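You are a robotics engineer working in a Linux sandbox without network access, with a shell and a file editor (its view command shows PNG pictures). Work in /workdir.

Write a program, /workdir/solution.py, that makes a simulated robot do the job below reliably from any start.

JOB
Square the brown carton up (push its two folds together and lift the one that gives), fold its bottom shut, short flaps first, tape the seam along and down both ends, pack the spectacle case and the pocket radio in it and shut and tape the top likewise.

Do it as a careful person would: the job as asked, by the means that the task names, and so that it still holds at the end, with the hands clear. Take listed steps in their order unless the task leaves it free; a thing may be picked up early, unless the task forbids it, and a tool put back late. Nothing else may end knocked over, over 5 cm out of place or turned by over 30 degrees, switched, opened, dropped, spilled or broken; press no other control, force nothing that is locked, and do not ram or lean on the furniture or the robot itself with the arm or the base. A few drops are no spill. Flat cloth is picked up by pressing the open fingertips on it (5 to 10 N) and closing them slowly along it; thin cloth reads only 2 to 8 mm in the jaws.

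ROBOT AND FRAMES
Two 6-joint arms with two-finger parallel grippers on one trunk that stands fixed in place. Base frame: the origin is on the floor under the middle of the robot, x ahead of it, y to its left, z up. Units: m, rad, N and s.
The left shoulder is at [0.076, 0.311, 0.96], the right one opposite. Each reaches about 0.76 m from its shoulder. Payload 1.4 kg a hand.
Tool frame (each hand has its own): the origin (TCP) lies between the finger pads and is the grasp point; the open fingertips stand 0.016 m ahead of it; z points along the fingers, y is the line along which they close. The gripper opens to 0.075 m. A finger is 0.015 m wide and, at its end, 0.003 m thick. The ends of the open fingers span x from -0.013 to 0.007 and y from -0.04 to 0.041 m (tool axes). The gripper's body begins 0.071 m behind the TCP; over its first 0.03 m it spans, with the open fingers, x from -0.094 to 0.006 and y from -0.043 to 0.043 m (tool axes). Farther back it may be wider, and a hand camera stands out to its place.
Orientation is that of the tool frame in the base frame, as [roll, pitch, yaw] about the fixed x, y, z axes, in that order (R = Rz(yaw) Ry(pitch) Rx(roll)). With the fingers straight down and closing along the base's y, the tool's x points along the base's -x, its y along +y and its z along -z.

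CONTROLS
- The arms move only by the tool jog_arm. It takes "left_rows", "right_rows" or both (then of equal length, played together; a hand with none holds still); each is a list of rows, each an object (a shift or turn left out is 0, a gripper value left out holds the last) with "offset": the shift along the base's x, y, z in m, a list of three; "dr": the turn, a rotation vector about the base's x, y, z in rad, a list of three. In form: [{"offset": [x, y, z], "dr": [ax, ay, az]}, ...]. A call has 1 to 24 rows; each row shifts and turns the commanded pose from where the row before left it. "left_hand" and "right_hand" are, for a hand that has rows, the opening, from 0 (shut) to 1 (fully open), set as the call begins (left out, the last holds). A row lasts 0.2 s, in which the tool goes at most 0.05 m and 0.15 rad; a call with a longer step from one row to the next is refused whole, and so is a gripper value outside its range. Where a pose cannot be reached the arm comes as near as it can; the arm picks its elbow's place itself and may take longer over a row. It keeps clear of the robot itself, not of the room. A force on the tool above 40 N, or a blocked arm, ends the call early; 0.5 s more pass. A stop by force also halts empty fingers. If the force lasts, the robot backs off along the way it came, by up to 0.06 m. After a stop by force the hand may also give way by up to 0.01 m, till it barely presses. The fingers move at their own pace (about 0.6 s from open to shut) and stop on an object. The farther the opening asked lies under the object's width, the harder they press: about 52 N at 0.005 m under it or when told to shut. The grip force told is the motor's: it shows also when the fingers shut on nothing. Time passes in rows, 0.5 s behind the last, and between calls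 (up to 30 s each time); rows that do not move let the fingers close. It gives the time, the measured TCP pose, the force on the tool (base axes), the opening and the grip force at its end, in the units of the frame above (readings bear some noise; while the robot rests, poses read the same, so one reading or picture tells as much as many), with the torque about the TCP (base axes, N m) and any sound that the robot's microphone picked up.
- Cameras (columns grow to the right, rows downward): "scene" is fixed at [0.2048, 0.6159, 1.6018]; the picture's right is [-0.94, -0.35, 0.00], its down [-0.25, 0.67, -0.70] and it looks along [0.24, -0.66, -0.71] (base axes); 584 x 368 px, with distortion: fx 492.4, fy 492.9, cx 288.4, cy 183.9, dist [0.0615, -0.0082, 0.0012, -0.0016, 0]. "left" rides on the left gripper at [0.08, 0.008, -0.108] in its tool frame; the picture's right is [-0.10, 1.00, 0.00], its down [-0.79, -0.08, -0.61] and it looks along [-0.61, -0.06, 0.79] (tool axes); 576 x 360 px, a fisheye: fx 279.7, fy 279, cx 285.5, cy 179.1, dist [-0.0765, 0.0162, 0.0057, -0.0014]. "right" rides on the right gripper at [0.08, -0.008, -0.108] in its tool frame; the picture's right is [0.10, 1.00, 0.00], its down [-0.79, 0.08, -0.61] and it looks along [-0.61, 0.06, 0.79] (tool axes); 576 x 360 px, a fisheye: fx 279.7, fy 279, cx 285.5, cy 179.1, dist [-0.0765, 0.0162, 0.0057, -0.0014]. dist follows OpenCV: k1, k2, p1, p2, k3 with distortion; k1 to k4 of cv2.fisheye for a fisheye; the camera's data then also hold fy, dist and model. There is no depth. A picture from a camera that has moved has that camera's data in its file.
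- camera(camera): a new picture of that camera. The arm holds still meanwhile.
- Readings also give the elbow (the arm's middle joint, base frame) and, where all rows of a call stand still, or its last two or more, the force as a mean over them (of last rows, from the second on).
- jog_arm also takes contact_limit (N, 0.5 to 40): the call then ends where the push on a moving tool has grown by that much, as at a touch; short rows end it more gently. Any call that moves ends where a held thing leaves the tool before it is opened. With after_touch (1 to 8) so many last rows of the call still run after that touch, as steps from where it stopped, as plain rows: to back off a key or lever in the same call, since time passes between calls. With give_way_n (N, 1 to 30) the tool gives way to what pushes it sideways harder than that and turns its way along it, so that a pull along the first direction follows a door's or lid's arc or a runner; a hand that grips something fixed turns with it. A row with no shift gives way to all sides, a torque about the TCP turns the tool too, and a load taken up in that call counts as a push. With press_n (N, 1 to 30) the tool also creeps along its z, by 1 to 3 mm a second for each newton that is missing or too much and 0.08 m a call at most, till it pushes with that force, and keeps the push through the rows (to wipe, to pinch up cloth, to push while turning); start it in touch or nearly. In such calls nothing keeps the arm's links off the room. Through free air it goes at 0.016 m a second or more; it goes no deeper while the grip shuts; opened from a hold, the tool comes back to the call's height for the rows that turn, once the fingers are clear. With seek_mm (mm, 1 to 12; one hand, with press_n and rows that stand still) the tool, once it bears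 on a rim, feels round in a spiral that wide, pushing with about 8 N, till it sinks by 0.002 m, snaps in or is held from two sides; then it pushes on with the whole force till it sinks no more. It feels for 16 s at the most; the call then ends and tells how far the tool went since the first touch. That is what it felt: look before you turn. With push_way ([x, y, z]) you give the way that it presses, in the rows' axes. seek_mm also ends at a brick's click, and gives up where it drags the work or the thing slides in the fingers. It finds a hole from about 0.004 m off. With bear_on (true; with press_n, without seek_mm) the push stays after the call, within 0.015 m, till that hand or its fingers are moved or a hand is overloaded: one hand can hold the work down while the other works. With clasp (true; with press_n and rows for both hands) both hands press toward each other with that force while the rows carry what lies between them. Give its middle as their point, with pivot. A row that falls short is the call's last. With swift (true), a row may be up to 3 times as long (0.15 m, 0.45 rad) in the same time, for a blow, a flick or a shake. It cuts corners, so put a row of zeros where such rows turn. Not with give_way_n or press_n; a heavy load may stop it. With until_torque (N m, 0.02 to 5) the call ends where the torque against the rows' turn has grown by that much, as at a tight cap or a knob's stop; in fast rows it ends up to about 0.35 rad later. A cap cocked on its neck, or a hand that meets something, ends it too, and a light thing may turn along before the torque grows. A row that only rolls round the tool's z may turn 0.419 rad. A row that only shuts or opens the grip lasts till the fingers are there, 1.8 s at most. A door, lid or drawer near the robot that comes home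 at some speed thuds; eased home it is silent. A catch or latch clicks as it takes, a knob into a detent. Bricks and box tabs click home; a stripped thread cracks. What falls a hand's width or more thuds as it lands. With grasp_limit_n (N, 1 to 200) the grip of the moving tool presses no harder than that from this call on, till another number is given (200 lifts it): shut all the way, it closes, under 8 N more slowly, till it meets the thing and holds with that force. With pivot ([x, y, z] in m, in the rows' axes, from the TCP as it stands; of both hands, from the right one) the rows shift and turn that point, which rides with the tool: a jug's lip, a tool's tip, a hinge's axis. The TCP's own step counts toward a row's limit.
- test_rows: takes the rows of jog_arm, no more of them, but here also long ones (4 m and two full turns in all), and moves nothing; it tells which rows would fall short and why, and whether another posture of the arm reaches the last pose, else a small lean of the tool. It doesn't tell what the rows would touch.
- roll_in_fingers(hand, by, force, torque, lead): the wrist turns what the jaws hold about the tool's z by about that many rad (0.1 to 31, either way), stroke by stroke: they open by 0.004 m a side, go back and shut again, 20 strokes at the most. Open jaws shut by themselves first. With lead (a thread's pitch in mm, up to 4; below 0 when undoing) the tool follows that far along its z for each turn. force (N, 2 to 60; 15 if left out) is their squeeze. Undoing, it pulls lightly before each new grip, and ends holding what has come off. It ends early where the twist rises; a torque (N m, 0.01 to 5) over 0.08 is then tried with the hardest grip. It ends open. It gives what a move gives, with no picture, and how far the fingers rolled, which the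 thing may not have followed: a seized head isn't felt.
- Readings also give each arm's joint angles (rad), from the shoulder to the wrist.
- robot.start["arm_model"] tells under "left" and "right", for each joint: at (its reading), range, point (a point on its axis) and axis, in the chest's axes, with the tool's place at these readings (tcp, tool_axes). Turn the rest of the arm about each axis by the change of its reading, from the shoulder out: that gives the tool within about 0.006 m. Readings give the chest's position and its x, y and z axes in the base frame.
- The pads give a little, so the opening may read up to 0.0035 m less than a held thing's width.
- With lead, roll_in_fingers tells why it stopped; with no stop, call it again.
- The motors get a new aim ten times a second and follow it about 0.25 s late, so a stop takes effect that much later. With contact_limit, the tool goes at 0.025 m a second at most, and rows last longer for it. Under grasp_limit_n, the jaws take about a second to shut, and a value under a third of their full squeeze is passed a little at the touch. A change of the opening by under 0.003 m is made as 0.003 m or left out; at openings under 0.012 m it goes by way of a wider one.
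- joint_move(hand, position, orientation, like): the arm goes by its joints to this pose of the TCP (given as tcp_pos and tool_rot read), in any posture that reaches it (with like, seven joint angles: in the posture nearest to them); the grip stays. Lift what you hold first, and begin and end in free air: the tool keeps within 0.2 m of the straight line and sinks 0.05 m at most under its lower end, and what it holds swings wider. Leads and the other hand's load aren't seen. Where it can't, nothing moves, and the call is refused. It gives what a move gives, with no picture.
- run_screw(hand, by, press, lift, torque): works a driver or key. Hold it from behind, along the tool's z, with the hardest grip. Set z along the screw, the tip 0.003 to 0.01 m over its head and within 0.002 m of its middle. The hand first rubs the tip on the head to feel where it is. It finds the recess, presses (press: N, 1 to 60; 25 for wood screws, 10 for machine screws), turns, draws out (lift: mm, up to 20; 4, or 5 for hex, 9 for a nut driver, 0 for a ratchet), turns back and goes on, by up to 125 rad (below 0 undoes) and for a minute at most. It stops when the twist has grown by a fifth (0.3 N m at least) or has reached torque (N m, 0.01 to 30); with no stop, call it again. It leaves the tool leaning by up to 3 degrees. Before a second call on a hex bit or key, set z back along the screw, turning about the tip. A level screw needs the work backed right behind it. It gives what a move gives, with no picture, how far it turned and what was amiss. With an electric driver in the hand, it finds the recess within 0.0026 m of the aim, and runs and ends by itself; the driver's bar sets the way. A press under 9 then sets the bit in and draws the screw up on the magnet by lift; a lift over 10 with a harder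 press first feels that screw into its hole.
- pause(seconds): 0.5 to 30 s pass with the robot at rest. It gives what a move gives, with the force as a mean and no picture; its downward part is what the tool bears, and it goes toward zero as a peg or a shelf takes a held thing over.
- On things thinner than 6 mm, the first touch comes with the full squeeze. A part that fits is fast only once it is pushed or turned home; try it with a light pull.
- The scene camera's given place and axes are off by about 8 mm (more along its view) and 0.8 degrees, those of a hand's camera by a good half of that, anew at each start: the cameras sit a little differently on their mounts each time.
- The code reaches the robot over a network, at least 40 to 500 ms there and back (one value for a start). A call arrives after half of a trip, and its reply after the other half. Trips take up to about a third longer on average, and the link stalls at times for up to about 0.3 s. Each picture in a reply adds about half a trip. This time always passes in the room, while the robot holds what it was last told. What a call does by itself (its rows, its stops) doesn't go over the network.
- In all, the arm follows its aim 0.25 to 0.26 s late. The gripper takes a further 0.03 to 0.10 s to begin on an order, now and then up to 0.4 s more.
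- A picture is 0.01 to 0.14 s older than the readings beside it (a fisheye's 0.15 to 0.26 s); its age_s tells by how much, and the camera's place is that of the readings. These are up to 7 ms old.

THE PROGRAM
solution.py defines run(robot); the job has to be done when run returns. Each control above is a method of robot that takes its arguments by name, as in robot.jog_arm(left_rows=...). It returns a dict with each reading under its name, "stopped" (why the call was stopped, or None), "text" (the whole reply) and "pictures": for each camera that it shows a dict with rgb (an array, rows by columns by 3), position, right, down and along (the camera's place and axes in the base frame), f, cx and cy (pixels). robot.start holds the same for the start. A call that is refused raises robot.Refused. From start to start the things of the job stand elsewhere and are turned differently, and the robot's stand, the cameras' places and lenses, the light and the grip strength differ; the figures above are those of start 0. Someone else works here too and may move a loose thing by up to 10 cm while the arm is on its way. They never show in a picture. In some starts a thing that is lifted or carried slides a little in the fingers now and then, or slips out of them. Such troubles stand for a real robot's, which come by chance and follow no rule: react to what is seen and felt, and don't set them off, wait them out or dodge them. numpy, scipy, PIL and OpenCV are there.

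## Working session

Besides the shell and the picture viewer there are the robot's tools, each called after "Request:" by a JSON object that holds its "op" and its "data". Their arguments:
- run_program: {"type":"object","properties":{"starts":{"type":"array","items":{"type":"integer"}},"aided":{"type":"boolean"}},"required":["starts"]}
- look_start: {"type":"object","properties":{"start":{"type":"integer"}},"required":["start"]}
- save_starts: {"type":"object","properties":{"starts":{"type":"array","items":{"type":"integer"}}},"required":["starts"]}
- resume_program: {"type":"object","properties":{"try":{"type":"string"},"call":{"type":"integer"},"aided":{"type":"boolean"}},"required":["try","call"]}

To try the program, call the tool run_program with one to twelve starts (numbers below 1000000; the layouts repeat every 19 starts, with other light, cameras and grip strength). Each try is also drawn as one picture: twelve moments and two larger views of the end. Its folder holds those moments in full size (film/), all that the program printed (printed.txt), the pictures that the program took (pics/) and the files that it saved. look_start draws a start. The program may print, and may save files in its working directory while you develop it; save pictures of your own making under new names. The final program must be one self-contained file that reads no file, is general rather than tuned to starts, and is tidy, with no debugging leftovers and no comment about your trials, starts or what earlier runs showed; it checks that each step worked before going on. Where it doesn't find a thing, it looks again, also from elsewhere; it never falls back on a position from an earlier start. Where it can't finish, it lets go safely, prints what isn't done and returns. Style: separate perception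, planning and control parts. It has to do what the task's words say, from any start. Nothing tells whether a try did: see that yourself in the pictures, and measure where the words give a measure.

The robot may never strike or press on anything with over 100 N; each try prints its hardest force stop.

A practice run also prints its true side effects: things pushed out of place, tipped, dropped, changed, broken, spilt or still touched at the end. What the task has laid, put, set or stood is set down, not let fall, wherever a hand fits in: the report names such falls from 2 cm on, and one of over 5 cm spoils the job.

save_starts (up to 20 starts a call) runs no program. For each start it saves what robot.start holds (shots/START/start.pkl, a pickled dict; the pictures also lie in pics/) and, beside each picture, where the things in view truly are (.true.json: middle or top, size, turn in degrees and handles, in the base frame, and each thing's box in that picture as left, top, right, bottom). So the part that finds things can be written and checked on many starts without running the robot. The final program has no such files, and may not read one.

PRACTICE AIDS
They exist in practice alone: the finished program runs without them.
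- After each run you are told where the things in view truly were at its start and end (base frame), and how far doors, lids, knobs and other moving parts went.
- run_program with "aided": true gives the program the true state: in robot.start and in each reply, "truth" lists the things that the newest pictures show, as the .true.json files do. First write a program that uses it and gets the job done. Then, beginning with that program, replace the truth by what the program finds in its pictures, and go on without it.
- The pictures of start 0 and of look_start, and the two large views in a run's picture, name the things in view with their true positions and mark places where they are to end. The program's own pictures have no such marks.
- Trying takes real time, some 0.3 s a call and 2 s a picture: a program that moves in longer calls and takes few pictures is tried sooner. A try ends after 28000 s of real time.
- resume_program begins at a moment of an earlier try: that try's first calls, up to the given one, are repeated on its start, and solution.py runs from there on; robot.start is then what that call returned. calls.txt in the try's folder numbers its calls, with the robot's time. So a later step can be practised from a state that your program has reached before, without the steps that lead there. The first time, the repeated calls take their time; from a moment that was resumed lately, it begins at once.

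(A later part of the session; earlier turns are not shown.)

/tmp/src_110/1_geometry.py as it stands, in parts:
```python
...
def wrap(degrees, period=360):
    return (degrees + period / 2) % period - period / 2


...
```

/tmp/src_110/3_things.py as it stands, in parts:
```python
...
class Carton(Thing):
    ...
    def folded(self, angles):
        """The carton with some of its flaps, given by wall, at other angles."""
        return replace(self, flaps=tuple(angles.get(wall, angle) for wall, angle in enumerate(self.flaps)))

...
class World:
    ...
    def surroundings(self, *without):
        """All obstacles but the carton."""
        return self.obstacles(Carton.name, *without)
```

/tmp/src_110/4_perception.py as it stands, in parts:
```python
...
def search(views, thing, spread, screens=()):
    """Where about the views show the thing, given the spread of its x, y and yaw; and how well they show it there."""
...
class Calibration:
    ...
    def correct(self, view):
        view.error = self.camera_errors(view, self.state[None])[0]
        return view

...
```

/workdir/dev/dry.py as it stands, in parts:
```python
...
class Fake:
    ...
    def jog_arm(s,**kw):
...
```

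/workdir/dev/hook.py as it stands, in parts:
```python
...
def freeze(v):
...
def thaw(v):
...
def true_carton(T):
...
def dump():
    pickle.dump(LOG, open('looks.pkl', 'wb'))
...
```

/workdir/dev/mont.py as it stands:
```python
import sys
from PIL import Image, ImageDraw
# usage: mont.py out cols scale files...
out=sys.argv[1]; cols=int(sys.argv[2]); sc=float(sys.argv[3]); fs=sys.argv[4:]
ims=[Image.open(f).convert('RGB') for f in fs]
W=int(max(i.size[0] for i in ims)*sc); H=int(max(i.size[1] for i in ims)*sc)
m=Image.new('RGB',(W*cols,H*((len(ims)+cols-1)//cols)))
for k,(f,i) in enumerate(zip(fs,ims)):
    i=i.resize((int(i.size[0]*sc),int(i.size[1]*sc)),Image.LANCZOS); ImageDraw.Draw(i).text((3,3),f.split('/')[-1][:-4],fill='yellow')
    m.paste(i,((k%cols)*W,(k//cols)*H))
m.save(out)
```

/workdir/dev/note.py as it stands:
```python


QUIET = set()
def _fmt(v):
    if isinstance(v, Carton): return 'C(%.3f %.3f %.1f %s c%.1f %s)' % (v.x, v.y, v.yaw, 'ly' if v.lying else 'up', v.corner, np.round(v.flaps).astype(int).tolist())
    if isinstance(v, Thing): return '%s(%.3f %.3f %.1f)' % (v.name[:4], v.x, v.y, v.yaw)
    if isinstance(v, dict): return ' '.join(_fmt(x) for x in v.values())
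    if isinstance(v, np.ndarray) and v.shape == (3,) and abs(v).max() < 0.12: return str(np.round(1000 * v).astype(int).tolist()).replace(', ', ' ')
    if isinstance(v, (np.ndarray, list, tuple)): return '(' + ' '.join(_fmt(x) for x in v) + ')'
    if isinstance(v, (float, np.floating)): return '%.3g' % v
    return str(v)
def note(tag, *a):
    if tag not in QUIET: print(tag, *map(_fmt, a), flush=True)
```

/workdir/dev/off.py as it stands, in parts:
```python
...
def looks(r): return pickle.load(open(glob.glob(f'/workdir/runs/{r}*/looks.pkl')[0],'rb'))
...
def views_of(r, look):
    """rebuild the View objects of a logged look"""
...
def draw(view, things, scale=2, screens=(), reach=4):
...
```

Request:
{"op": "resume_program", "data": {"try": "111_start1007", "call": 293}}

```text
start 1007: the program ran to its end; ended at 478 s after 3 calls; force stops 0; side effects: tape gun is still touched; picture: runs/113_start1007/film.png
truly, at the start (base frame, m): spectacle case middle [0.456, 0.22, 0.757], turned 0.0 degrees; brown carton inside top [0.486, -0.071, 0.813], turned -121.0 degrees; pocket radio middle [0.538, 0.217, 0.77], turned 86.0 degrees; brown carton right wall middle [0.425, -0.25, 0.739], turned to 2.0 degrees (shut 90.0, open 0.0); brown carton right bottom flap middle [0.357, -0.209, 0.739], turned to -0.0 degrees (shut 90.0, open 0.0); red tape gun middle [0.497, -0.593, 0.764], turned -3.0 degrees; brown carton back wall middle [0.443, -0.22, 0.746], turned to 178.0 degrees (shut 90.0, open 0.0); brown carton back bottom flap middle [0.371, -0.177, 0.746], turned to 0.0 degrees (shut 90.0, open 0.0); brown carton back top flap middle [0.515, -0.263, 0.746], turned to 0.0 degrees (shut 90.0, open 0.0); lost property tray middle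 [0.496, 0.218, 0.742], turned -2.0 degrees
truly, at the end (base frame, m): spectacle case middle [0.456, 0.22, 0.757], turned 0.0 degrees; brown carton inside top [0.482, -0.113, 0.896], turned -25.0 degrees; pocket radio middle [0.538, 0.217, 0.77], turned 86.0 degrees; brown carton back bottom flap middle [0.504, -0.081, 0.902], turned to 90.5 degrees (shut 90.0, open 0.0); brown carton front bottom flap middle [0.466, -0.148, 0.902], turned to 90.4 degrees (shut 90.0, open 0.0); brown carton left bottom flap middle [0.417, -0.085, 0.895], turned to 95.0 degrees (shut 90.0, open 0.0); red tape gun middle [0.324, -0.038, 0.975], turned -36.0 degrees; brown carton back wall middle [0.52, -0.046, 0.856], turned to 92.6 degrees (shut 90.0, open 0.0); brown carton left wall middle [0.384, -0.067, 0.856], turned to 87.4 degrees (shut 90.0, open 0.0); brown carton back top flap middle [0.52, -0.046, 0.773], turned to 0.3 degrees (shut 90.0, open 0.0); brown carton left top flap middle [0.384, -0.067, 0.777], turned to -0.0 degrees (shut 90.0, open 0.0); lost property tray middle [0.496, 0.218, 0.742], turned -2.0 degrees; carton leaflet middle [0.827, -0.213, 0.868], turned -90.0 degrees
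truly, parts that move: brown carton right wall turns from 90 (shut) to 0 (open) degrees: 2 at the start, 2 to 2 on the way, 2 at the end; brown carton right bottom flap turns from 90 (shut) to 0 (open) degrees: -0 at the start, -0 to -0 on the way, -0 at the end; brown carton back wall turns from 90 (shut) to 0 (open) degrees: 178 at the start, 92.6 to 178 on the way, 92.6 at the end; brown carton back bottom flap turns from 90 (shut) to 0 (open) degrees: 0 at the start, 0 to 90.5 on the way, 90.5 at the end; brown carton back top flap turns from 90 (shut) to 0 (open) degrees: 0 at the start, 0 to 0.3 on the way, 0.3 at the end; brown carton front bottom flap turns from 90 (shut) to 0 (open) degrees: 90.4 at the start, 90.4 to 90.4 on the way, 90.4 at the end; brown carton left bottom flap turns from 90 (shut) to 0 (open) degrees: 95 at the start, 95 to 95 on the way, 95 at the end; brown carton left wall turns from 90 (shut) to 0 (open) degrees: 87.4 at the start, 87.4 to 87.4 on the way, 87.4 at the end
{'stopped': 'stopped in row 5 (right hand): the arm was blocked; the commanded pose is now the measured one', 'time': 477.7, 'left_tcp_pos': [0.4894, -0.0873, 0.9234], 'left_tool_rot': [-2.215, 0.45, 2.892], 'left_force': [-0.2, -0.1, -0.5], 'left_ft_torque': [-0.01, -0.02, -0.02], 'left_finger_gap': 0.0, 'left_grasp_force': 25.9, 'left_joint angles': [0.511, 0.908, 0.0, 1.037, 0.494, 0.787, 0.335], 'left_elbow': [0.2591, 0.188, 1.1222], 'right_tcp_pos': [0.2799, 0.0017, 1.0381], 'right_tool_rot': [-1.834, 0.855, -0.878], 'right_force': [0.7, 0.8, -3.3], 'right_ft_torque': [0.18, 0.12, 0.01], 'right_finger_gap': 0.0218, 'right_grasp_force': 51.7, 'right_joint angles': [1.105, -0.429, 0.0, 2.594, -0.419, 1.778, -0.663], 'right_elbow': [0.0199, -0.3799, 1.2001], "right joints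 allow a turn about the tool's z of": [2.618, -1.222], 'chest position': [0.0001, -0.0, 0.96], 'chest axes': [[1.0, 0.0, 0.0], [0.0, 1.0, 0.0], [0.0, 0.0, 1.0]], 'stops so far': 1, 'stopped in row 5 (right hand)': 'the arm was blocked; the commanded pose is now the measured one'}
time: 477.7
left_tcp_pos: [0.4894, -0.0873, 0.9234]
left_tool_rot: [-2.215, 0.45, 2.892]
left_force: [-0.2, -0.1, -0.5]
left_ft_torque: [-0.01, -0.02, -0.02]
left_finger_gap: 0.0
left_grasp_force: 25.9
left_joint angles: [0.511, 0.908, 0.0, 1.037, 0.494, 0.787, 0.335]
left_elbow: [0.2591, 0.188, 1.1
```

```bash
cd /workdir; ls runs/112_start1007/pics | tail -3; ls runs/113_start1007/pics | tail -3; python dev/mont.py /tmp/m.png 3 0.8 $(ls runs/112_start1007/pics/*.png | tail -3) $(ls runs/113_start1007/pics/*.png | tail -3); grep -B3 -A2 blocked runs/104_start57/detail.txt runs/087_start45/detail.txt| cut -c1-220
```

```text
335_left.png
336_right.json
336_right.png
337_left.png
338_right.json
338_right.png
runs/104_start57/detail.txt-roll (-0.125 -0.045 36 3.5 -1) [1 -2 -3] [8 0 -2] [0 0 0] (-4 -1 -6) 
runs/104_start57/detail.txt-roll (-0.125 -0.045 44 3.5 -1) [2 -2 -2] [10 0 -2] [0 0 0] (-4 0 -6) 
runs/104_start57/detail.txt-roll (-0.125 -0.045 52 3.5 -1) [1 0 -1] [10 0 -2] [0 0 0] (-5 1 -4) snap
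runs/104_start57/detail.txt:  #297 STOP stopped in row 5 (right hand): the arm was blocked; the commanded pose is now the measured one []
runs/104_start57/detail.txt-#297 TROUBLE ['seal', 'tape', 'cut_tape', 'roll']
runs/104_start57/detail.txt-  #305 look ok 0.95/5.0,0.89/5.1 C(0.475 -0.117 -27.0 up c88.0 [90, 90, 87, 84]) ERR -6 -2 z0.856 y-0.5 t90 c=88 b:97/95/90/90 t:0/-0/0/0
--
runs/087_start45/detail.txt-  #377 look ok 0.90/3.9 C(0.420 -0.123 -74.7 up c88.0 [90, 90, 92, 88]) ERR -4 -0 z0.856 y0.2 t90 c=87 b:97/96/90/90 t:-0/-0/0/-
runs/087_start45/detail.txt-clasp 0 0.113 [0 -2 6] [1 -2 2]
runs/087_start45/detail.txt-clasp 0 0.113 [3 -2 5] [2 -2 -2]
runs/087_start45/detail.txt:  #382 STOP stopped in row 3 (left hand): the arm was blocked; the commanded pose is now the measured one []
runs/087_start45/detail.txt-#382 TROUBLE ['turn_over', 'tip_over', 'clasp']
runs/087_start45/detail.txt-  #390 look ok 0.82/4.1,0.87/4.0 C(0.419 -0.112 -74.6 up c87.7 [90, 90, 89, 88]) ERR -3 -0 z0.856 y-0.2 t90 c=87 b:96/96/90/90 t:-0/-0/-0/-
```

View /tmp/m.png

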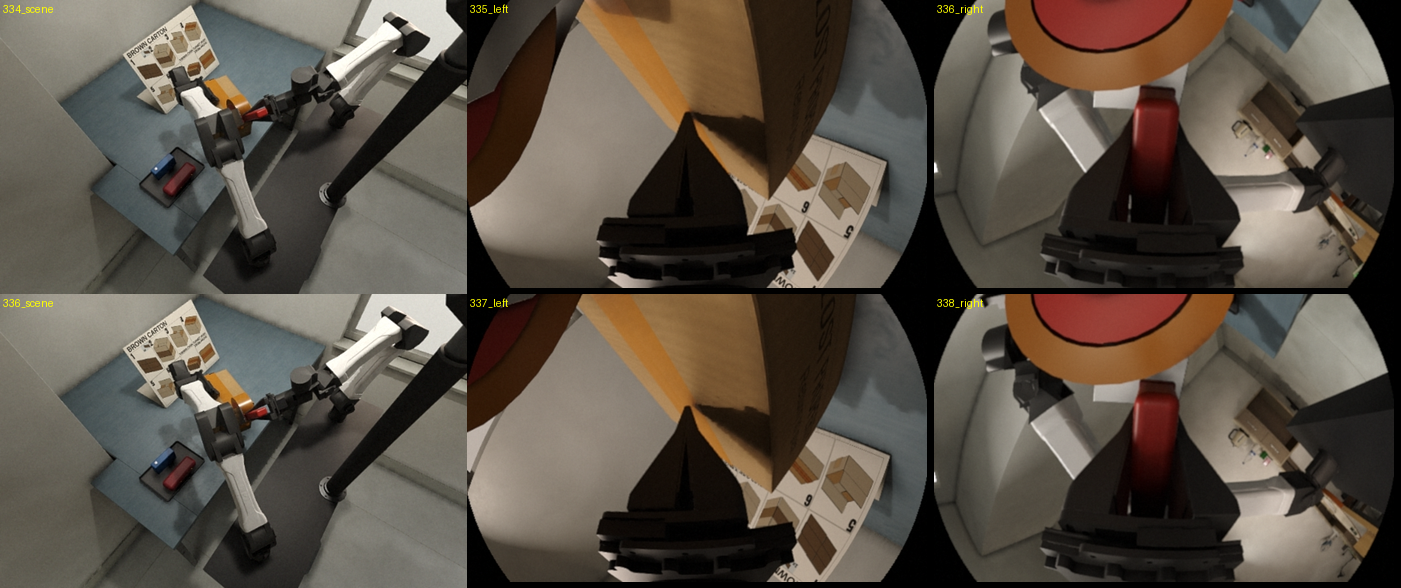

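```bash
cd /workdir; cat > solution.py <<'E'
import numpy as np
from scipy.spatial.transform import Rotation as R
def show(tag, r, h):
    print(tag, r['time'], r[h + '_tcp_pos'], r[h + '_tool_rot'], r.get('stopped'), [k for k in r if 'reach' in k or 'short' in k])
def run(robot):
    s = robot.start
    for h, up in (('right', 0.023), ('left', 0.01)):
        show('start', s, h)
        p = np.array(s[h + '_tcp_pos']) + [0, 0, up]
        for k in range(2):
            try:
                r = robot.joint_move(hand=h, position=p.tolist(), orientation=s[h + '_tool_rot'], like=s[h + '_joint angles'])
                show('jm', r, h)
            except robot.Refused as e:
                print('refused', e)
            r = robot.jog_arm(**{h + '_rows': [{'offset': [0, 0, 0]}] * 3}); show('still', r, h)
            r = robot.jog_arm(**{h + '_rows': [{'offset': [0, 0, 0.01]}] * 4}); show('up', r, h)
            r = robot.jog_arm(**{h + '_rows': [{'offset': [0, 0, -0.01]}] * 4}); show('down', r, h)
            r = robot.jog_arm(**{h + '_rows': [{'offset': [0, 0, 0.01]}] * 4}); show('up', r, h)
E
```

```text
(no output)
```

Request:
{"op": "resume_program", "data": {"try": "111_start1007", "call": 293}}

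```text
start 1007: the program ran to its end; ended at 504 s after 20 calls; force stops 0; side effects: tape gun is still touched; picture: runs/114_start1007/film.png
truly, at the start (base frame, m): spectacle case middle [0.456, 0.22, 0.757], turned 0.0 degrees; brown carton inside top [0.486, -0.071, 0.813], turned -121.0 degrees; pocket radio middle [0.538, 0.217, 0.77], turned 86.0 degrees; brown carton right wall middle [0.425, -0.25, 0.739], turned to 2.0 degrees (shut 90.0, open 0.0); brown carton right bottom flap middle [0.357, -0.209, 0.739], turned to -0.0 degrees (shut 90.0, open 0.0); red tape gun middle [0.497, -0.593, 0.764], turned -3.0 degrees; brown carton back wall middle [0.443, -0.22, 0.746], turned to 178.0 degrees (shut 90.0, open 0.0); brown carton back bottom flap middle [0.371, -0.177, 0.746], turned to 0.0 degrees (shut 90.0, open 0.0); brown carton back top flap middle [0.515, -0.263, 0.746], turned to 0.0 degrees (shut 90.0, open 0.0); lost property tray middle [0.496, 0.218, 0.742], turned -2.0 degrees
truly, at the end (base frame, m): spectacle case middle [0.456, 0.22, 0.757], turned 0.0 degrees; brown carton inside top [0.483, -0.114, 0.896], turned -25.0 degrees; pocket radio middle [0.538, 0.217, 0.77], turned 86.0 degrees; brown carton back bottom flap middle [0.505, -0.081, 0.902], turned to 90.5 degrees (shut 90.0, open 0.0); red tape gun middle [0.314, -0.045, 1.002], turned -45.0 degrees; brown carton front bottom flap middle [0.467, -0.149, 0.902], turned to 90.4 degrees (shut 90.0, open 0.0); brown carton left bottom flap middle [0.418, -0.086, 0.895], turned to 94.9 degrees (shut 90.0, open 0.0); brown carton back wall middle [0.521, -0.047, 0.856], turned to 92.6 degrees (shut 90.0, open 0.0); brown carton left wall middle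 [0.385, -0.068, 0.856], turned to 87.4 degrees (shut 90.0, open 0.0); brown carton back top flap middle [0.521, -0.047, 0.773], turned to 0.3 degrees (shut 90.0, open 0.0); brown carton left top flap middle [0.385, -0.068, 0.777], turned to -0.0 degrees (shut 90.0, open 0.0); lost property tray middle [0.496, 0.218, 0.742], turned -2.0 degrees; carton leaflet middle [0.827, -0.213, 0.868], turned -90.0 degrees
truly, parts that move: brown carton right wall turns from 90 (shut) to 0 (open) degrees: 2 at the start, 2 to 2 on the way, 2 at the end; brown carton right bottom flap turns from 90 (shut) to 0 (open) degrees: -0 at the start, -0 to -0 on the way, -0 at the end; brown carton back wall turns from 90 (shut) to 0 (open) degrees: 178 at the start, 92.6 to 178 on the way, 92.6 at the end; brown carton back bottom flap turns from 90 (shut) to 0 (open) degrees: 0 at the start, 0 to 90.5 on the way, 90.5 at the end; brown carton back top flap turns from 90 (shut) to 0 (open) degrees: 0 at the start, 0 to 0.3 on the way, 0.3 at the end; brown carton front bottom flap turns from 90 (shut) to 0 (open) degrees: 90.4 at the start, 90.4 to 90.4 on the way, 90.4 at the end; brown carton left bottom flap turns from 90 (shut) to 0 (open) degrees: 95 at the start, 94.9 to 95 on the way, 94.9 at the end; brown carton left wall turns from 90 (shut) to 0 (open) degrees: 87.4 at the start, 87.4 to 87.4 on the way, 87.4 at the end
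start 477.7 [0.2799, 0.0017, 1.0381] [-1.834, 0.855, -0.878] stopped in row 5 (right hand): the arm was blocked; the commanded pose is now the measured one []
jm 478.6 [0.2722, -0.0029, 1.0231] [-2.016, 0.835, -1.002] None []
still 479.9 [0.2726, -0.0032, 1.0232] [-2.016, 0.835, -1.002] None []
up 481.3 [0.2736, -0.002, 1.063] [-2.01, 0.834, -1.002] None []
down 482.8 [0.2725, -0.0038, 1.0273] [-2.007, 0.836, -1.0] None []
up 484.2 [0.2737, -0.001, 1.0634] [-2.011, 0.834, -1.001] None []
jm 485.2 [0.2724, -0.0041, 1.0271] [-2.011, 0.834, -1.003] None []
still 486.4 [0.2728, -0.0039, 1.0281] [-2.005, 0.836, -1.002] None []
up 487.9 [0.2739, -0.001, 1.0624] [-2.009, 0.835, -1.0] None []
down 489.3 [0.2722, -0.0036, 1.0285] [-2.005, 0.836, -1.0] None []
up 490.8 [0.2742, -0.0021, 1.0633] [-2.007, 0.836, -1.002] None []
start 477.7 [0.4894, -0.0873, 0.9234] [-2.215, 0.45, 2.892] stopped in row 5 (right hand): the arm was blocked; the commanded pose is now the measured one []
jm 491.7 [0.4889, -0.0866, 0.9288] [-2.222, 0.44, 2.892] None []
still 492.9 [0.4892, -0.0864, 0.9289] [-2.22, 0.44, 2.892] None []
up 494.4 [0.4896, -0.0868, 0.9704] [-2.218, 0.445, 2.894] None []
down 495.8 [0.4905, -0.0864, 0.9367] [-2.216, 0.45, 2.896] None []
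up 497.3 [0.4891, -0.0865, 0.9687] [-2.22, 0.44, 2.894] None []
jm 498.2 [0.4907, -0.0868, 0.9353] [-2.215, 0.454, 2.896] None []
still 499.5 [0.4904, -0.0871, 0.9356] [-2.215, 0.454, 2.896] None []
up 500.9 [0.4897, -0.0865, 0.97] [-2.218, 0.445, 2.893] None []
down 502.4 [0.4899, -0.0872, 0.9376] [-2.215, 0.454, 2.895] None []
up 503.8 [0.489, -0.0871, 0.971] [-2.218, 0.446, 2.892] None []
```

```bash
cd /workdir; cat dev/off.py; grep -n "class Carton" -A125 dev/src/3_things.py; grep -n "except Trouble\|relax\|^import\|^from" dev/src/*.py
```

```text
# offline: all src + hook helpers
import sys,glob,pickle,json,time
OFFLINE=1
for f in sorted(glob.glob('/workdir/dev/src/*.py'))+['/workdir/dev/note.py','/workdir/dev/hook.py']: exec(compile(open(f).read(),f,'exec'))
def looks(r): return pickle.load(open(glob.glob(f'/workdir/runs/{r}*/looks.pkl')[0],'rb'))
def state(r,c): return thaw(pickle.load(open(glob.glob(f'/workdir/runs/{r}*/state_{c}.pkl')[0],'rb')))
from PIL import Image
def views_of(r, look):
    """rebuild the View objects of a logged look"""
    d = glob.glob(f'/workdir/runs/{r}*/')[0]; files = sorted(glob.glob(d + 'pics/*.png'), key=lambda f: int(os.path.basename(f).split('_')[0]))
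    calls = [l.split() for l in open(d + 'calls.txt') if l.strip().endswith('camera')]; calls = [int(c[0]) for c in calls]
    files = [f for f in files if int(os.path.basename(f).split('_')[0]) > 0]
    of = dict(zip(calls[::-1], files[::-1])); cal = thaw(look['cal']); out = []
    for raw in look['views']:
        f = of[raw['call']] if raw['call'] else d + 'pics/000_%s.png' % raw['name']
        assert raw['name'] in f, (f, raw['name'], raw['call'])
        pic = dict(raw['lens'], rgb=np.array(Image.open(f).convert('RGB'))); J = {h: read_joints(raw['reading'], h) for h in HANDS}
        v = View(raw['name'], pic, J.get(raw['name']), np.vstack([ARMS[h].spheres(J[h], raw['shapes'][h]) for h in HANDS]), raw['tint']); v.raw = raw; v.file = f
        out.append(cal.correct(v))
    return out, cal
def cal_pose(cal, reading, hand):
    o, s = cal.offsets(hand); t, a = ARMS[hand].pose(read_joints(reading, hand) + o); return t + s, a
def draw(view, things, scale=2, screens=(), reach=4):
    I = cv2.resize(view.lens['rgb'][..., ::-1], None, fx=scale, fy=scale, interpolation=cv2.INTER_CUBIC)
    for th, col in zip(things, ((255, 255, 0), (255, 0, 255), (0, 255, 255))):
        B = th.parts(); m = edge_marks(B)
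        for p in view.project(mark_points(B, *m[:2])):
            if abs(p).max() < 2000: cv2.circle(I, tuple(np.round(scale * (p + .5) - .5).astype(int)), 0, col)
    if things and reach:
        for p in match_outline(view, things[0], edge_marks(core_of(things[0])), list(screens), reach).pixels: cv2.circle(I, tuple(np.round(scale * (p + .5) - .5).astype(int)), 1, (0, 255, 0))
    return I
74:class Carton(Thing):
75-    """The carton, standing or lying on a long wall with one mouth toward the robot.
76-
77-    Its x axis runs along it to the right, its z axis out of the upper (or near) mouth. `corner` is the angle between
78-    its walls, `flaps` are the angles by which the flaps of that mouth are folded in, `shut` tells of the other mouth.
79-    """
80-    lying: bool = True
81-    corner: float = 90.0
82-    flaps: tuple = (0.0, 0.0, 0.0, 0.0)
83-    shut: bool = False
84-
85-    name, colour = 'carton', 'brown'
86-
87-    @property
88-    def leeway(self):
89-        corner = 0.1 if self.shut else 12.0 if self.lying and self.corner > 6 else 2.0
90-        return (0.05, 0.05, 20.0, corner) + (1.0 if self.lying else 10.0,) * 4
91-
92-    def varied(self, by):
93-        return replace(super().varied(by), corner=self.corner + by[3], flaps=tuple(np.add(self.flaps, by[4:])))
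94-
95-    def probes(self):
96-        corners = lattice((-0.85, 0, 0.85), (-0.88, 0, 0.88), 0)
97-        return [(np.vstack([b.centre + corners * b.half @ b.axes.T for b in self.at(ZERO, 0).parts()]), 'brown')]
98-
99-    @property
100-    def axes(self):
101-        return yawed(self.yaw) @ about(0, np.pi / 2 * self.lying)
102-
103-    @property
104-    def depth(self):
105-        """From the middle to the lower (or far) end."""
106-        return RIM if self.shut else HALF_HEIGHT + FLAP
107-
108-    @property
109-    def centre(self):
110-        standing = CARD + HALF_WIDTH * sin(self.corner) if self.lying else self.depth
111-        return self.place + (TABLE + standing) * UP
112-
113-    @property
114-    def top(self):
115-        return self.centre + RIM * UP
116-
117-    def folded(self, angles):
118-        """The carton with some of its flaps, given by wall, at other angles."""
119-        return replace(self, flaps=tuple(angles.get(wall, angle) for wall, angle in enumerate(self.flaps)))
120-
121-    def holds(self, thing):
122-        along, across, _ = np.abs((thing.place - self.place) @ self.axes)
123-        return not self.lying and along < HALF_LENGTH and across < HALF_WIDTH
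124-
125-    def hinge(self, wall):
126-        """The middle of a wall's inner face and that face's outward normal, in the carton's own frame."""
127-        slant = np.array([cos(self.corner), sin(self.corner), 0.0])
128-        if wall in (NEAR, FAR):
129-            return OUTWARD[wall][1] * HALF_WIDTH * slant, OUTWARD[wall]
130-        return OUTWARD[wall] * HALF_LENGTH, OUTWARD[wall][0] * np.cross(slant, UP)
131-
132-    def flap(self, wall, angle, mouth=1):
133-        """A flap's hinge, its direction from there and its outer face's normal, in the carton's own frame."""
134-        middle, out = self.hinge(wall)
135-        way = mouth * UP * cos(angle) - out * sin(angle)
136-        return middle + mouth * HINGE_HEIGHT[wall] * UP, way, out * cos(angle) + mouth * UP * sin(angle)
137-
138-    def on_flap(self, wall, angle, reach, side=0.0):
139-        """A point on a flap's outer face, `reach` from the hinge and `side` along it, and the face's normal."""
140-        hinge, way, normal = self.flap(wall, angle)
141-        point = hinge + reach * way + CARD * normal + side * np.array([wall >= NEAR, wall < NEAR, 0])
142-        return self.centre + self.axes @ point, self.axes @ normal
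143-
144-    def own_parts(self):
145-        """For each wall: the wall, its upper flap and its lower one."""
146-        boxes = []
147-        for wall in range(4):
148-            middle, out = self.hinge(wall)
149-            half = HALF_WIDTH if wall < NEAR else HALF_LENGTH
150-            boxes.append(Box(middle + out * CARD / 2, frame(out, UP), np.array([HINGE_HEIGHT[wall], half, CARD / 2])))
151-            for mouth, angle in ((1, self.flaps[wall]), (-1, 90 * self.shut)):
152-                hinge, way, normal = self.flap(wall, angle, mouth)
153-                boxes.append(Box(hinge + way * FLAP / 2 + normal * CARD / 2, frame(normal, way),
154-                                 np.array([FLAP / 2, half - 0.002, CARD / 2])))
155-        return boxes
156-
157-    def parts(self):
158-        return placed(self.own_parts(), self.centre, self.axes)
159-
160-    def hull(self):
161-        rise = HALF_HEIGHT + CARD + FLAP * max(cos(min(self.flaps)), 0)
162-        half = np.array([END + HALF_WIDTH * abs(cos(self.corner)), HALF_WIDTH * sin(self.corner) + CARD,
163-                         (rise + self.depth) / 2])
164-        return placed([Box((rise - self.depth) / 2 * UP, np.eye(3), half)], self.centre, self.axes)
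165-
166-
167-@dataclass(frozen=True)
168-class Item(Thing):
169-    """A block-shaped thing that stands on a surface at height `base`; its x axis is its long one."""
170-    base: float = TABLE + 0.004
171-    lean: float = 0.0
172-
173-    WEIGHT, SQUEEZE, MASS_CENTRE, roaming = 1.2, 25, ZERO, (0.2, 0.2, 90)
174-
175-    @property
176-    def centre(self):
177-        return self.place + (self.base + self.half[2]) * UP
178-
179-    @property
180-    def axes(self):
181-        return yawed(self.yaw) @ about(0, np.radians(self.lean))
182-
183-    @classmethod
184-    def own_spheres(cls):
185-        """Spheres round the item, and round where it may droop to in the fingers."""
186-        radius = min(cls.half[1:])
187-        length, width, height = np.subtract(cls.half, radius)
188-        xs, ys = np.linspace(-length, length, 4), np.unique([-width, width])
189-        centres = np.vstack([lattice(xs, ys, height), lattice(xs, ys, -height - 0.04)])
190-        return np.column_stack([centres, np.full(len(centres), radius)])
191-
192-    @classmethod
193-    def own_parts(cls):
194-        return [Box(ZERO, np.eye(3), np.array(cls.half))]
195-
196-    def parts(self):
197-        return placed(self.own_parts(), self.centre, self.axes)
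198-
199-    def probes(self):
dev/src/1_geometry.py:6:from collections import namedtuple
dev/src/1_geometry.py:7:from copy import copy
dev/src/1_geometry.py:8:from dataclasses import dataclass, field, replace
dev/src/1_geometry.py:9:from itertools import pairwise
dev/src/1_geometry.py:11:import cv2
dev/src/1_geometry.py:12:import numpy as np
dev/src/1_geometry.py:13:from scipy.spatial.transform import Rotation
dev/src/6_control.py:58:    def relax(self, hand):
dev/src/6_control.py:81:                    self.relax(hand)
dev/src/8_job.py:216:            except Trouble as trouble:
```

```bash
cd /workdir; cat > /tmp/v.py <<'E'
exec(open('/workdir/dev/off.py').read())
r='111_start1010'; rows=[]
for L in looks(r):
    if L['call'] in (172,190):
        views,cal=views_of(r,L); W=thaw(L['world']); c=W.carton
        print(L['call'],_fmt(c),[_fmt(o) for o in W.otherwise['carton']])
        scr=W.surroundings('carton')
        s=cal.fit(views,[c],scr,(20,14,9,6,4,3))[0]; print(_fmt(s.thing),s.agreement)
        rows.append(np.hstack([cv2.resize(draw(v,[s.thing,s.thing.folded({FAR:33})],2,scr),(1100,690))[:, 150:950] for v in views]))
        for reaches in ((10,7,5,3,3),(6,4,3,3)):
            for v in views: cal.correct(v)
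            s2=cal.fit(views,[s.thing.folded({FAR:33})],scr,reaches)[0]; print('  from 33',_fmt(s2.thing),s2.agreement)
cv2.imwrite('/tmp/m.png',cv2.resize(np.vstack(rows),None,fx=.8,fy=.8,interpolation=cv2.INTER_AREA))
E
python /tmp/v.py
```

```text
172 C(0.421 -0.142 -80.9 up c86.6 [90, 90, -1, 32]) []
C(0.417 -0.140 -81.7 up c86.9 [90, 91, -1, 8]) 0.6569767441860465
  from 33 C(0.417 -0.141 -81.7 up c87.0 [91, 91, -1, 33]) 0.9099378881987578
  from 33 C(0.417 -0.141 -81.7 up c87.0 [91, 91, -1, 33]) 0.9099378881987578
190 C(0.417 -0.140 -81.7 up c86.9 [90, 91, 32, 8]) []
C(0.412 -0.141 -82.8 up c87.2 [90, 91, 31, -1]) 0.7218225419664268
  from 33 C(0.410 -0.141 -82.7 up c87.5 [91, 91, 31, 33]) 0.9134860050890585
  from 33 C(0.410 -0.141 -82.7 up c87.5 [91, 91, 31, 33]) 0.9134860050890585
```

View /tmp/m.png

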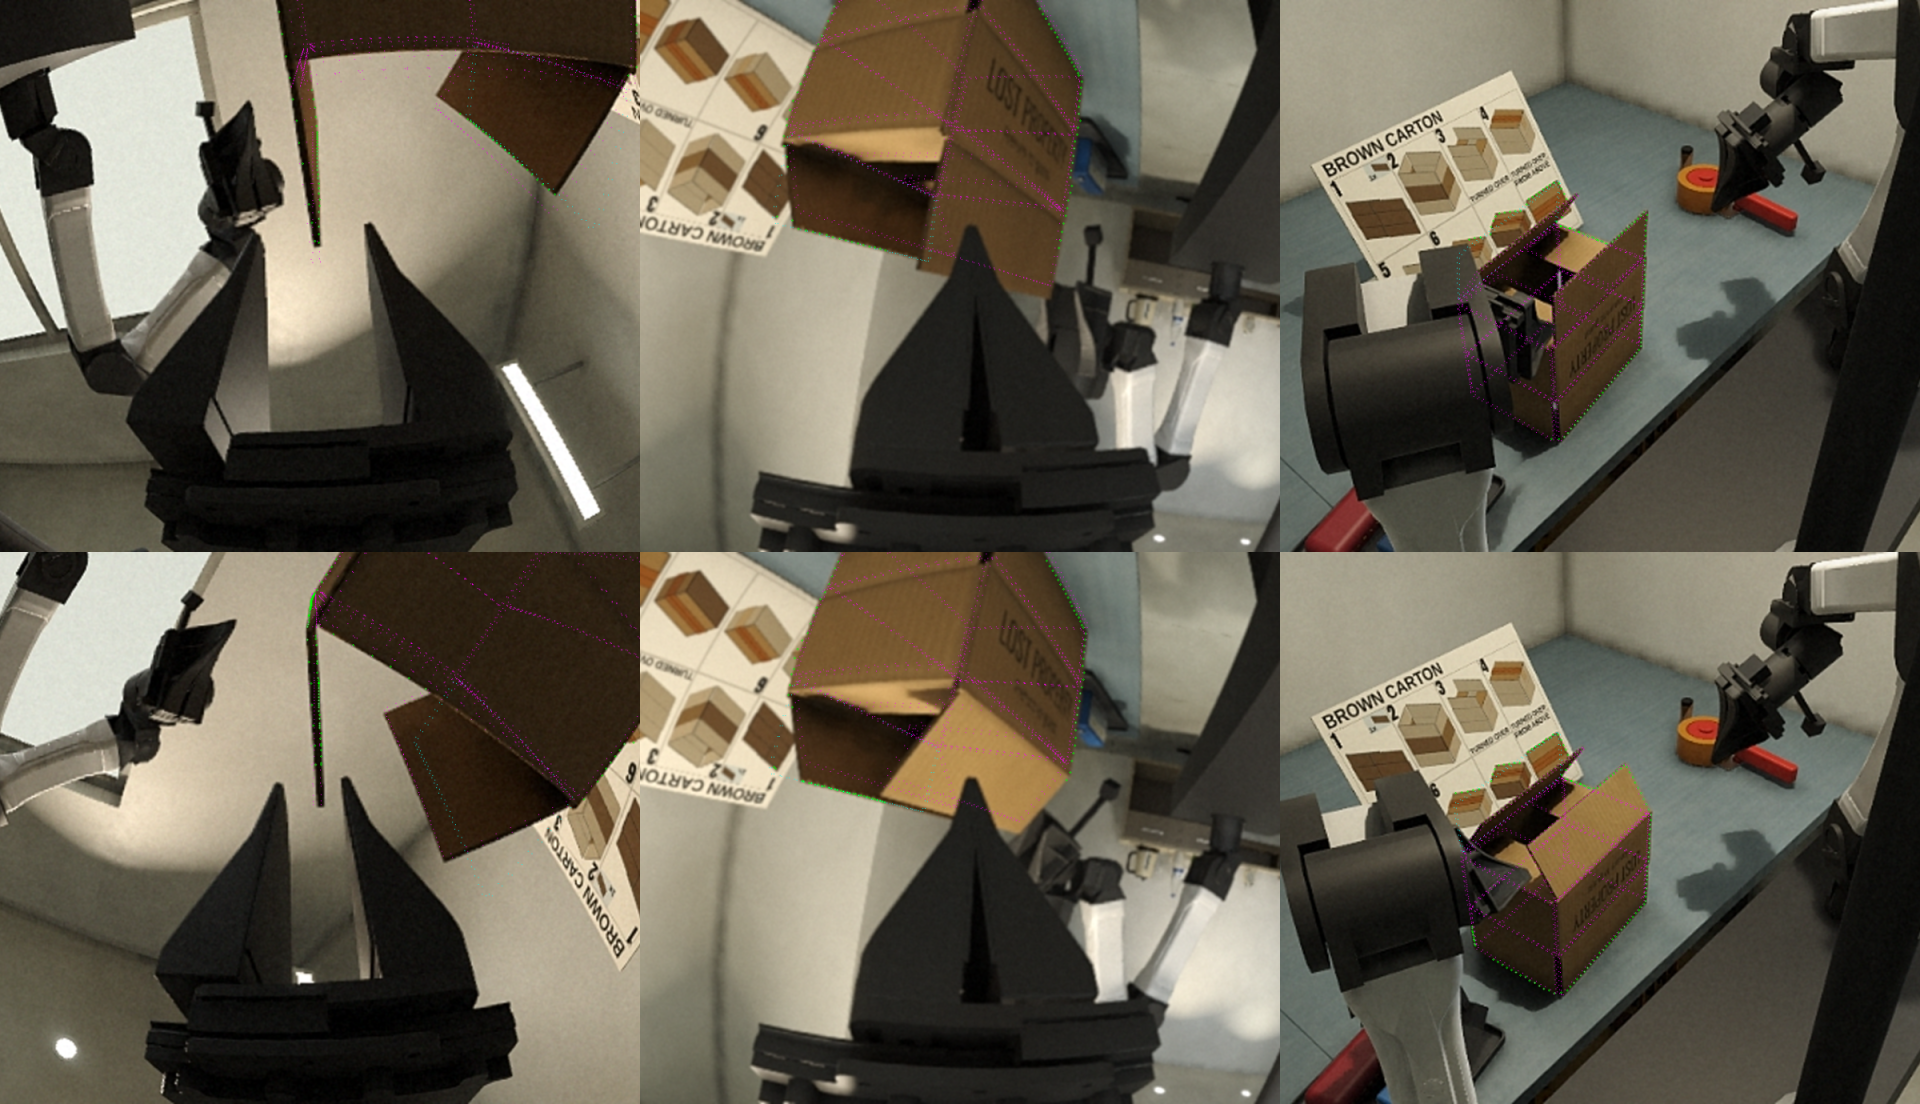

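```bash
cd /workdir; cat > /tmp/s.py <<'E'
import re,glob
rows=[]
for f in sorted(glob.glob('runs/10[3-9]_*/detail.txt')+glob.glob('runs/111_*/detail.txt')):
    step=''
    for l in open(f):
        if l.startswith('STEP'): step=l[5:].strip()
        m=re.search(r'#(\d+) look ok (\S+)( \S+/\S+)? C\(.* up c\S+ \[(.*?)\]\).* b:(\S+) t:(\S+)',l)
        if not m: continue
        est=[float(x) for x in m[4].split(',')]
        bottom=step in('standing it bottom up','folding the bottom shut','laying the tape gun ready','taping the bottom','turning the carton over')
        tr=(m[5] if bottom else m[6]).split('/')
        if '-' in tr[2:]: continue
        t=sorted(float(x) for x in tr[2:]); e=sorted(est[2:])
        err=max(abs(a-b) for a,b in zip(t,e)); ag=max(float(x.split('/')[0]) for x in (m[2]+','+(m[3] or '0/0').strip()).split(','))
        rows.append((err,ag,f[5:-11],m[1],step,est,tr))
print(len(rows), sum(r[1]<=0.78 for r in rows), sum(r[1]<=0.85 for r in rows))
for r in sorted(rows,reverse=True)[:40]: print(*r)
E
python /tmp/s.py
```

```text
712 59 193
35.0 0.9 111_start1007 301 taping the bottom [97.0, 87.0, 76.0, 55.0] ['95', '98', '90', '90']
35.0 0.7 111_start1010 203 folding the bottom shut [91.0, 90.0, 31.0, -2.0] ['97', '95', '33', '33']
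35.0 0.69 111_start1010 219 folding the bottom shut [91.0, 90.0, 31.0, -2.0] ['97', '95', '33', '33']
35.0 0.66 111_start1010 213 folding the bottom shut [91.0, 91.0, 32.0, -2.0] ['97', '95', '33', '33']
34.0 0.72 111_start1010 197 folding the bottom shut [91.0, 91.0, 31.0, -1.0] ['97', '95', '33', '33']
34.0 0.72 111_start1010 190 folding the bottom shut [90.0, 91.0, 31.0, -1.0] ['97', '95', '33', '33']
27.0 0.8 109_start74 740 taping the top [92.0, 86.0, 63.0, 85.0] ['98', '90', '90', '90']
25.0 0.66 111_start1010 172 folding the bottom shut [90.0, 91.0, -1.0, 8.0] ['98', '95', '-0', '33']
24.0 0.77 104_start65 318 taping the bottom [90.0, 89.0, 92.0, 66.0] ['98', '94', '90', '90']
22.0 0.91 109_start68 163 folding the bottom shut [102.0, 101.0, 31.0, 56.0] ['96', '95', '33', '34']
22.0 0.91 103_start39 340 taping the bottom [97.0, 86.0, 76.0, 68.0] ['97', '96', '90', '90']
22.0 0.84 111_start1007 317 taping the bottom [97.0, 87.0, 77.0, 68.0] ['95', '98', '90', '90']
21.0 0.91 109_start70 706 taping the top [92.0, 90.0, 71.0, 69.0] ['98', '90', '90', '90']
19.0 0.88 104_start57 431 taping the bottom [90.0, 90.0, 83.0, 71.0] ['97', '95', '90', '90']
19.0 0.85 104_start62 330 taping the bottom [97.0, 97.0, 71.0, 72.0] ['97', '96', '90', '90']
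19.0 0.71 103_start47 313 turning the carton over [90.0, 90.0, 71.0, 85.0] ['97', '97', '90', '90']
18.0 0.95 109_start68 178 folding the bottom shut [100.0, 101.0, 32.0, 52.0] ['96', '95', '33', '34']
18.0 0.86 104_start60 703 taping the top [92.0, 90.0, 73.0, 72.0] ['99', '90', '90', '90']
17.0 0.88 103_start41 343 taping the bottom [97.0, 88.0, 73.0, 86.0] ['97', '97', '90', '90']
17.0 0.74 109_start68 185 folding the bottom shut [98.0, 102.0, 32.0, 51.0] ['96', '95', '33', '34']
16.0 0.89 104_start60 349 taping the bottom [90.0, 90.0, 74.0, 95.0] ['97', '96', '90', '90']
16.0 0.82 104_start59 497 folding the top shut [2.0, -4.0, 17.0, -2.0] ['0', '-0', '-1', '1']
16.0 0.61 104_start59 730 putting the tray back [90.0, 84.0, 74.0, 91.0] ['98', '90', '90', '90']
15.0 0.95 104_start62 674 taping the top [92.0, 86.0, 75.0, 85.0] ['99', '90', '90', '90']
15.0 0.95 103_start39 689 taping the top [85.0, 89.0, 75.0, 76.0] ['93', '90', '90', '90']
15.0 0.94 109_start73 700 taping the top [89.0, 91.0, 75.0, 83.0] ['96', '90', '90', '90']
15.0 0.9 109_start70 712 taping the top [92.0, 90.0, 75.0, 77.0] ['98', '90', '90', '90']
15.0 0.88 104_start61 696 taping the top [93.0, 84.0, 75.0, 77.0] ['99', '90', '90', '90']
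14.0 0.9 109_start72 382 turning the carton over [90.0, 89.0, 90.0, 76.0] ['97', '96', '90', '90']
14.0 0.9 103_start47 646 taping the top [91.0, 89.0, 76.0, 77.0] ['100', '90', '90', '90']
14.0 0.89 109_start66 689 taping the top [92.0, 87.0, 76.0, 76.0] ['95', '90', '90', '90']
14.0 0.87 109_start68 668 taping the top [92.0, 92.0, 76.0, 85.0] ['94', '90', '90', '90']
14.0 0.87 103_start41 720 taping the top [90.0, 90.0, 76.0, 85.0] ['98', '90', '90', '90']
14.0 0.83 109_start72 762 putting the tray back [90.0, 90.0, 81.0, 76.0] ['100', '90', '90', '90']
14.0 0.81 103_start40 680 taping the top [92.0, 85.0, 76.0, 85.0] ['99', '90', '90', '90']
13.0 0.94 104_start59 686 taping the top [90.0, 83.0, 77.0, 85.0] ['98', '90', '90', '90']
13.0 0.93 104_start57 797 taping the top [90.0, 90.0, 77.0, 94.0] ['100', '90', '90', '90']
13.0 0.92 104_start58 685 taping the top [93.0, 86.0, 77.0, 79.0] ['100', '90', '90', '90']
13.0 0.91 109_start70 336 taping the bottom [90.0, 89.0, 77.0, 86.0] ['98', '98', '90', '90']
13.0 0.91 109_start68 316 turning the carton over [90.0, 90.0, 77.0, 84.0] ['96', '95', '90', '90']
```

```bash
cd /workdir; cat > /tmp/ev.py <<'E'
import os; os.environ['OMP_NUM_THREADS']=os.environ['OPENBLAS_NUM_THREADS']='1'
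exec(open('/workdir/dev/off.py').read())
cv2.setNumThreads(1)
out=[]
for r in sys.argv[2:]:
    last=None
    for L in looks(r):
        if L['name']!='carton': continue
        W=thaw(L['world']); c=W.carton
        if c.lying: continue
        o=true_carton(L['truth'])
        views,cal=views_of(r,L); scr=W.surroundings('carton'); row=dict(r=r,call=L['call'],by=L['by'],truth=o,shut=c.shut,c=[])
        for g in (c,*W.otherwise['carton']):
            for v in views: cal.correct(v)
            t=time.process_time()
            s=cal.fit(views,[g],scr,(20,14,9,6,4,3))[0]; t1=time.process_time()
            errs=[v.error.copy() for v in views]
            res=[s]
            for reaches in ((9,6,4,3),(6,4,3)):
                for v,e in zip(views,errs): v.error=e.copy()
                res.append(cal.fit(views,[g.at(s.thing.place,s.thing.yaw)],scr,reaches)[0])
            row['c'].append((freeze(g),[(freeze(x.thing),x.agreement,x.doubt) for x in res],t1-t))
        out.append(row)
    pickle.dump(out,open(sys.argv[1],'wb'))
E
(python /tmp/ev.py /tmp/ev1.pkl 111_start1010 111_start1007 109_start74 109_start68 104_start65 104_start60 > /tmp/ev1.log 2>&1 &); timeout 570 python /tmp/ev.py /tmp/ev2.pkl 109_start70 104_start59 104_start62 103_start39 103_start47 103_start41; cat /tmp/ev1.log; ls -la /tmp/ev?.pkl; pgrep -f ev.py
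```

```text
-rw-r--r-- 1 agent agent 176725 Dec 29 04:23 /tmp/ev1.pkl
-rw-r--r-- 1 agent agent 236705 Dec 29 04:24 /tmp/ev2.pkl
```

```bash
cd /workdir; cat > /tmp/an.py <<'E'
exec(open('/workdir/dev/off.py').read())
R=pickle.load(open('/tmp/ev1.pkl','rb'))+pickle.load(open('/tmp/ev2.pkl','rb'))
def errs(row,th):
    o=row['truth']; b,t=o['flaps'].split(); tr=(t if row['shut'] else b)[2:].split('/')
    if '-' in tr[2:] or 'c' not in o: return None
    e=max(abs(a-b) for a,b in zip(sorted(map(float,tr[2:])),sorted(th.flaps[2:])))
    return e, 1000*(th.place-o['c'])[:2], wrap(th.yaw-o['yaw'],180)
print(len(R), np.mean([c[2] for r in R for c in r['c']]))
for name,use,bonus in (('wide',[0],0),('n9',[1],0),('n6',[2],0),('w+n9',[0,1],0),('w+n6',[0,2],0),('w+n9 .02',[0,1],.02),('w+n6 .02',[0,2],.02),('w+n6 .04',[0,2],.04)):
    E=[];worst=[]
    for row in R:
        cands=[(res[k][1]+bonus*(k>0),thaw(res[k][0]),thaw(g)) for g,res,_ in row['c'] for k in use]
        a,th,g=max(cands,key=lambda c:c[0]); e=errs(row,th)
        if e is None: continue
        e0=errs(row,thaw(row['c'][0][0]))[0]
        E.append((e[0],*e[1],e[2],a,e0)); worst.append((round(e[0]),round(e0),round(a,2),row['r'][4:],row['call']))
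    E=np.array(E); ok=E[:,5]<6
    print(name,len(E),'flap mean %.1f >12: %d (from good guesses %d of %d)'%(E[:,0].mean(),(E[:,0]>12).sum(),(E[ok,0]>12).sum(),ok.sum()),'xy rms',np.sqrt((E[:,1:4]**2).mean(0)).round(2),'ag %.3f'%E[:,4].mean())
    print('   ',[w for w in sorted(worst,reverse=True) if w[1]<8][:7])
E
python /tmp/an.py
```

```text
328 0.297803801007177
wide 328 flap mean 4.4 >12: 33 (from good guesses 21 of 267) xy rms [6.21 2.75 0.7 ] ag 0.866
    [(27, 0, np.float64(0.8), 'start74', 740), (26, 1, np.float64(0.72), 'start68', 416), (26, 0, np.float64(0.77), 'start65', 318), (25, 1, np.float64(0.66), 'start1010', 172), (22, 2, np.float64(0.91), 'start68', 163), (22, 0, np.float64(0.91), 'start39', 340), (21, 0, np.float64(0.91), 'start70', 706)]
n9 328 flap mean 3.8 >12: 23 (from good guesses 9 of 267) xy rms [6.17 2.75 0.7 ] ag 0.867
    [(20, 0, np.float64(0.86), 'start41', 720), (19, 0, np.float64(0.87), 'start60', 703), (19, 0, np.float64(0.86), 'start62', 330), (16, 0, np.float64(0.88), 'start60', 349), (14, 0, np.float64(0.89), 'start47', 646), (14, 0, np.float64(0.87), 'start41', 343), (14, 0, np.float64(0.86), 'start68', 668)]
n6 328 flap mean 3.9 >12: 22 (from good guesses 6 of 267) xy rms [6.18 2.75 0.7 ] ag 0.864
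    [(37, 0, np.float64(0.84), 'start62', 330), (16, 0, np.float64(0.88), 'start60', 349), (14, 0, np.float64(0.89), 'start47', 646), (14, 0, np.float64(0.86), 'start41', 343), (12, 0, np.float64(0.92), 'start70', 706), (12, 0, np.float64(0.91), 'start70', 336), (10, 7, np.float64(0.88), 'start59', 464)]
w+n9 328 flap mean 4.0 >12: 29 (from good guesses 17 of 267) xy rms [6.19 2.76 0.7 ] ag 0.870
    [(27, 0, np.float64(0.8), 'start74', 740), (26, 0, np.float64(0.77), 'start65', 318), (22, 0, np.float64(0.91), 'start39', 340), (19, 0, np.float64(0.87), 'start60', 703), (19, 0, np.float64(0.86), 'start62', 330), (18, 2, np.float64(0.95), 'start68', 178), (17, 0, np.float64(0.88), 'start41', 343)]
w+n6 328 flap mean 4.0 >12: 27 (from good guesses 16 of 267) xy rms [6.2  2.76 0.7 ] ag 0.870
    [(27, 0, np.float64(0.8), 'start74', 740), (26, 0, np.float64(0.77), 'start65', 318), (22, 0, np.float64(0.91), 'start39', 340), (19, 0, np.float64(0.85), 'start62', 330), (18, 0, np.float64(0.86), 'start60', 703), (17, 0, np.float64(0.88), 'start41', 343), (16, 0, np.float64(0.89), 'start60', 349)]
w+n9 .02 328 flap mean 3.7 >12: 23 (from good guesses 11 of 267) xy rms [6.18 2.76 0.7 ] ag 0.888
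    [(20, 0, np.float64(0.88), 'start41', 720), (19, 0, np.float64(0.89), 'start60', 703), (19, 0, np.float64(0.88), 'start62', 330), (16, 0, np.float64(0.9), 'start60', 349), (15, 0, np.float64(0.95), 'start62', 674), (14, 0, np.float64(0.91), 'start47', 646), (14, 0, np.float64(0.89), 'start41', 343)]
w+n6 .02 328 flap mean 3.8 >12: 21 (from good guesses 10 of 267) xy rms [6.2  2.75 0.7 ] ag 0.886
    [(37, 0, np.float64(0.86), 'start62', 330), (16, 0, np.float64(0.9), 'start60', 349), (15, 0, np.float64(0.95), 'start62', 674), (14, 0, np.float64(0.91), 'start47', 646), (14, 0, np.float64(0.88), 'start41', 343), (14, 0, np.float64(0.87), 'start68', 668), (14, 0, np.float64(0.87), 'start41', 720)]
w+n6 .04 328 flap mean 3.7 >12: 17 (from good guesses 6 of 267) xy rms [6.19 2.76 0.7 ] ag 0.906
    [(37, 0, np.float64(0.88), 'start62', 330), (16, 0, np.float64(0.92), 'start60', 349), (14, 0, np.float64(0.93), 'start47', 646), (14, 0, np.float64(0.9), 'start41', 343), (12, 0, np.float64(0.96), 'start70', 706), (12, 0, np.float64(0.95), 'start70', 336), (10, 7, np.float64(0.92), 'start59', 464)]
```

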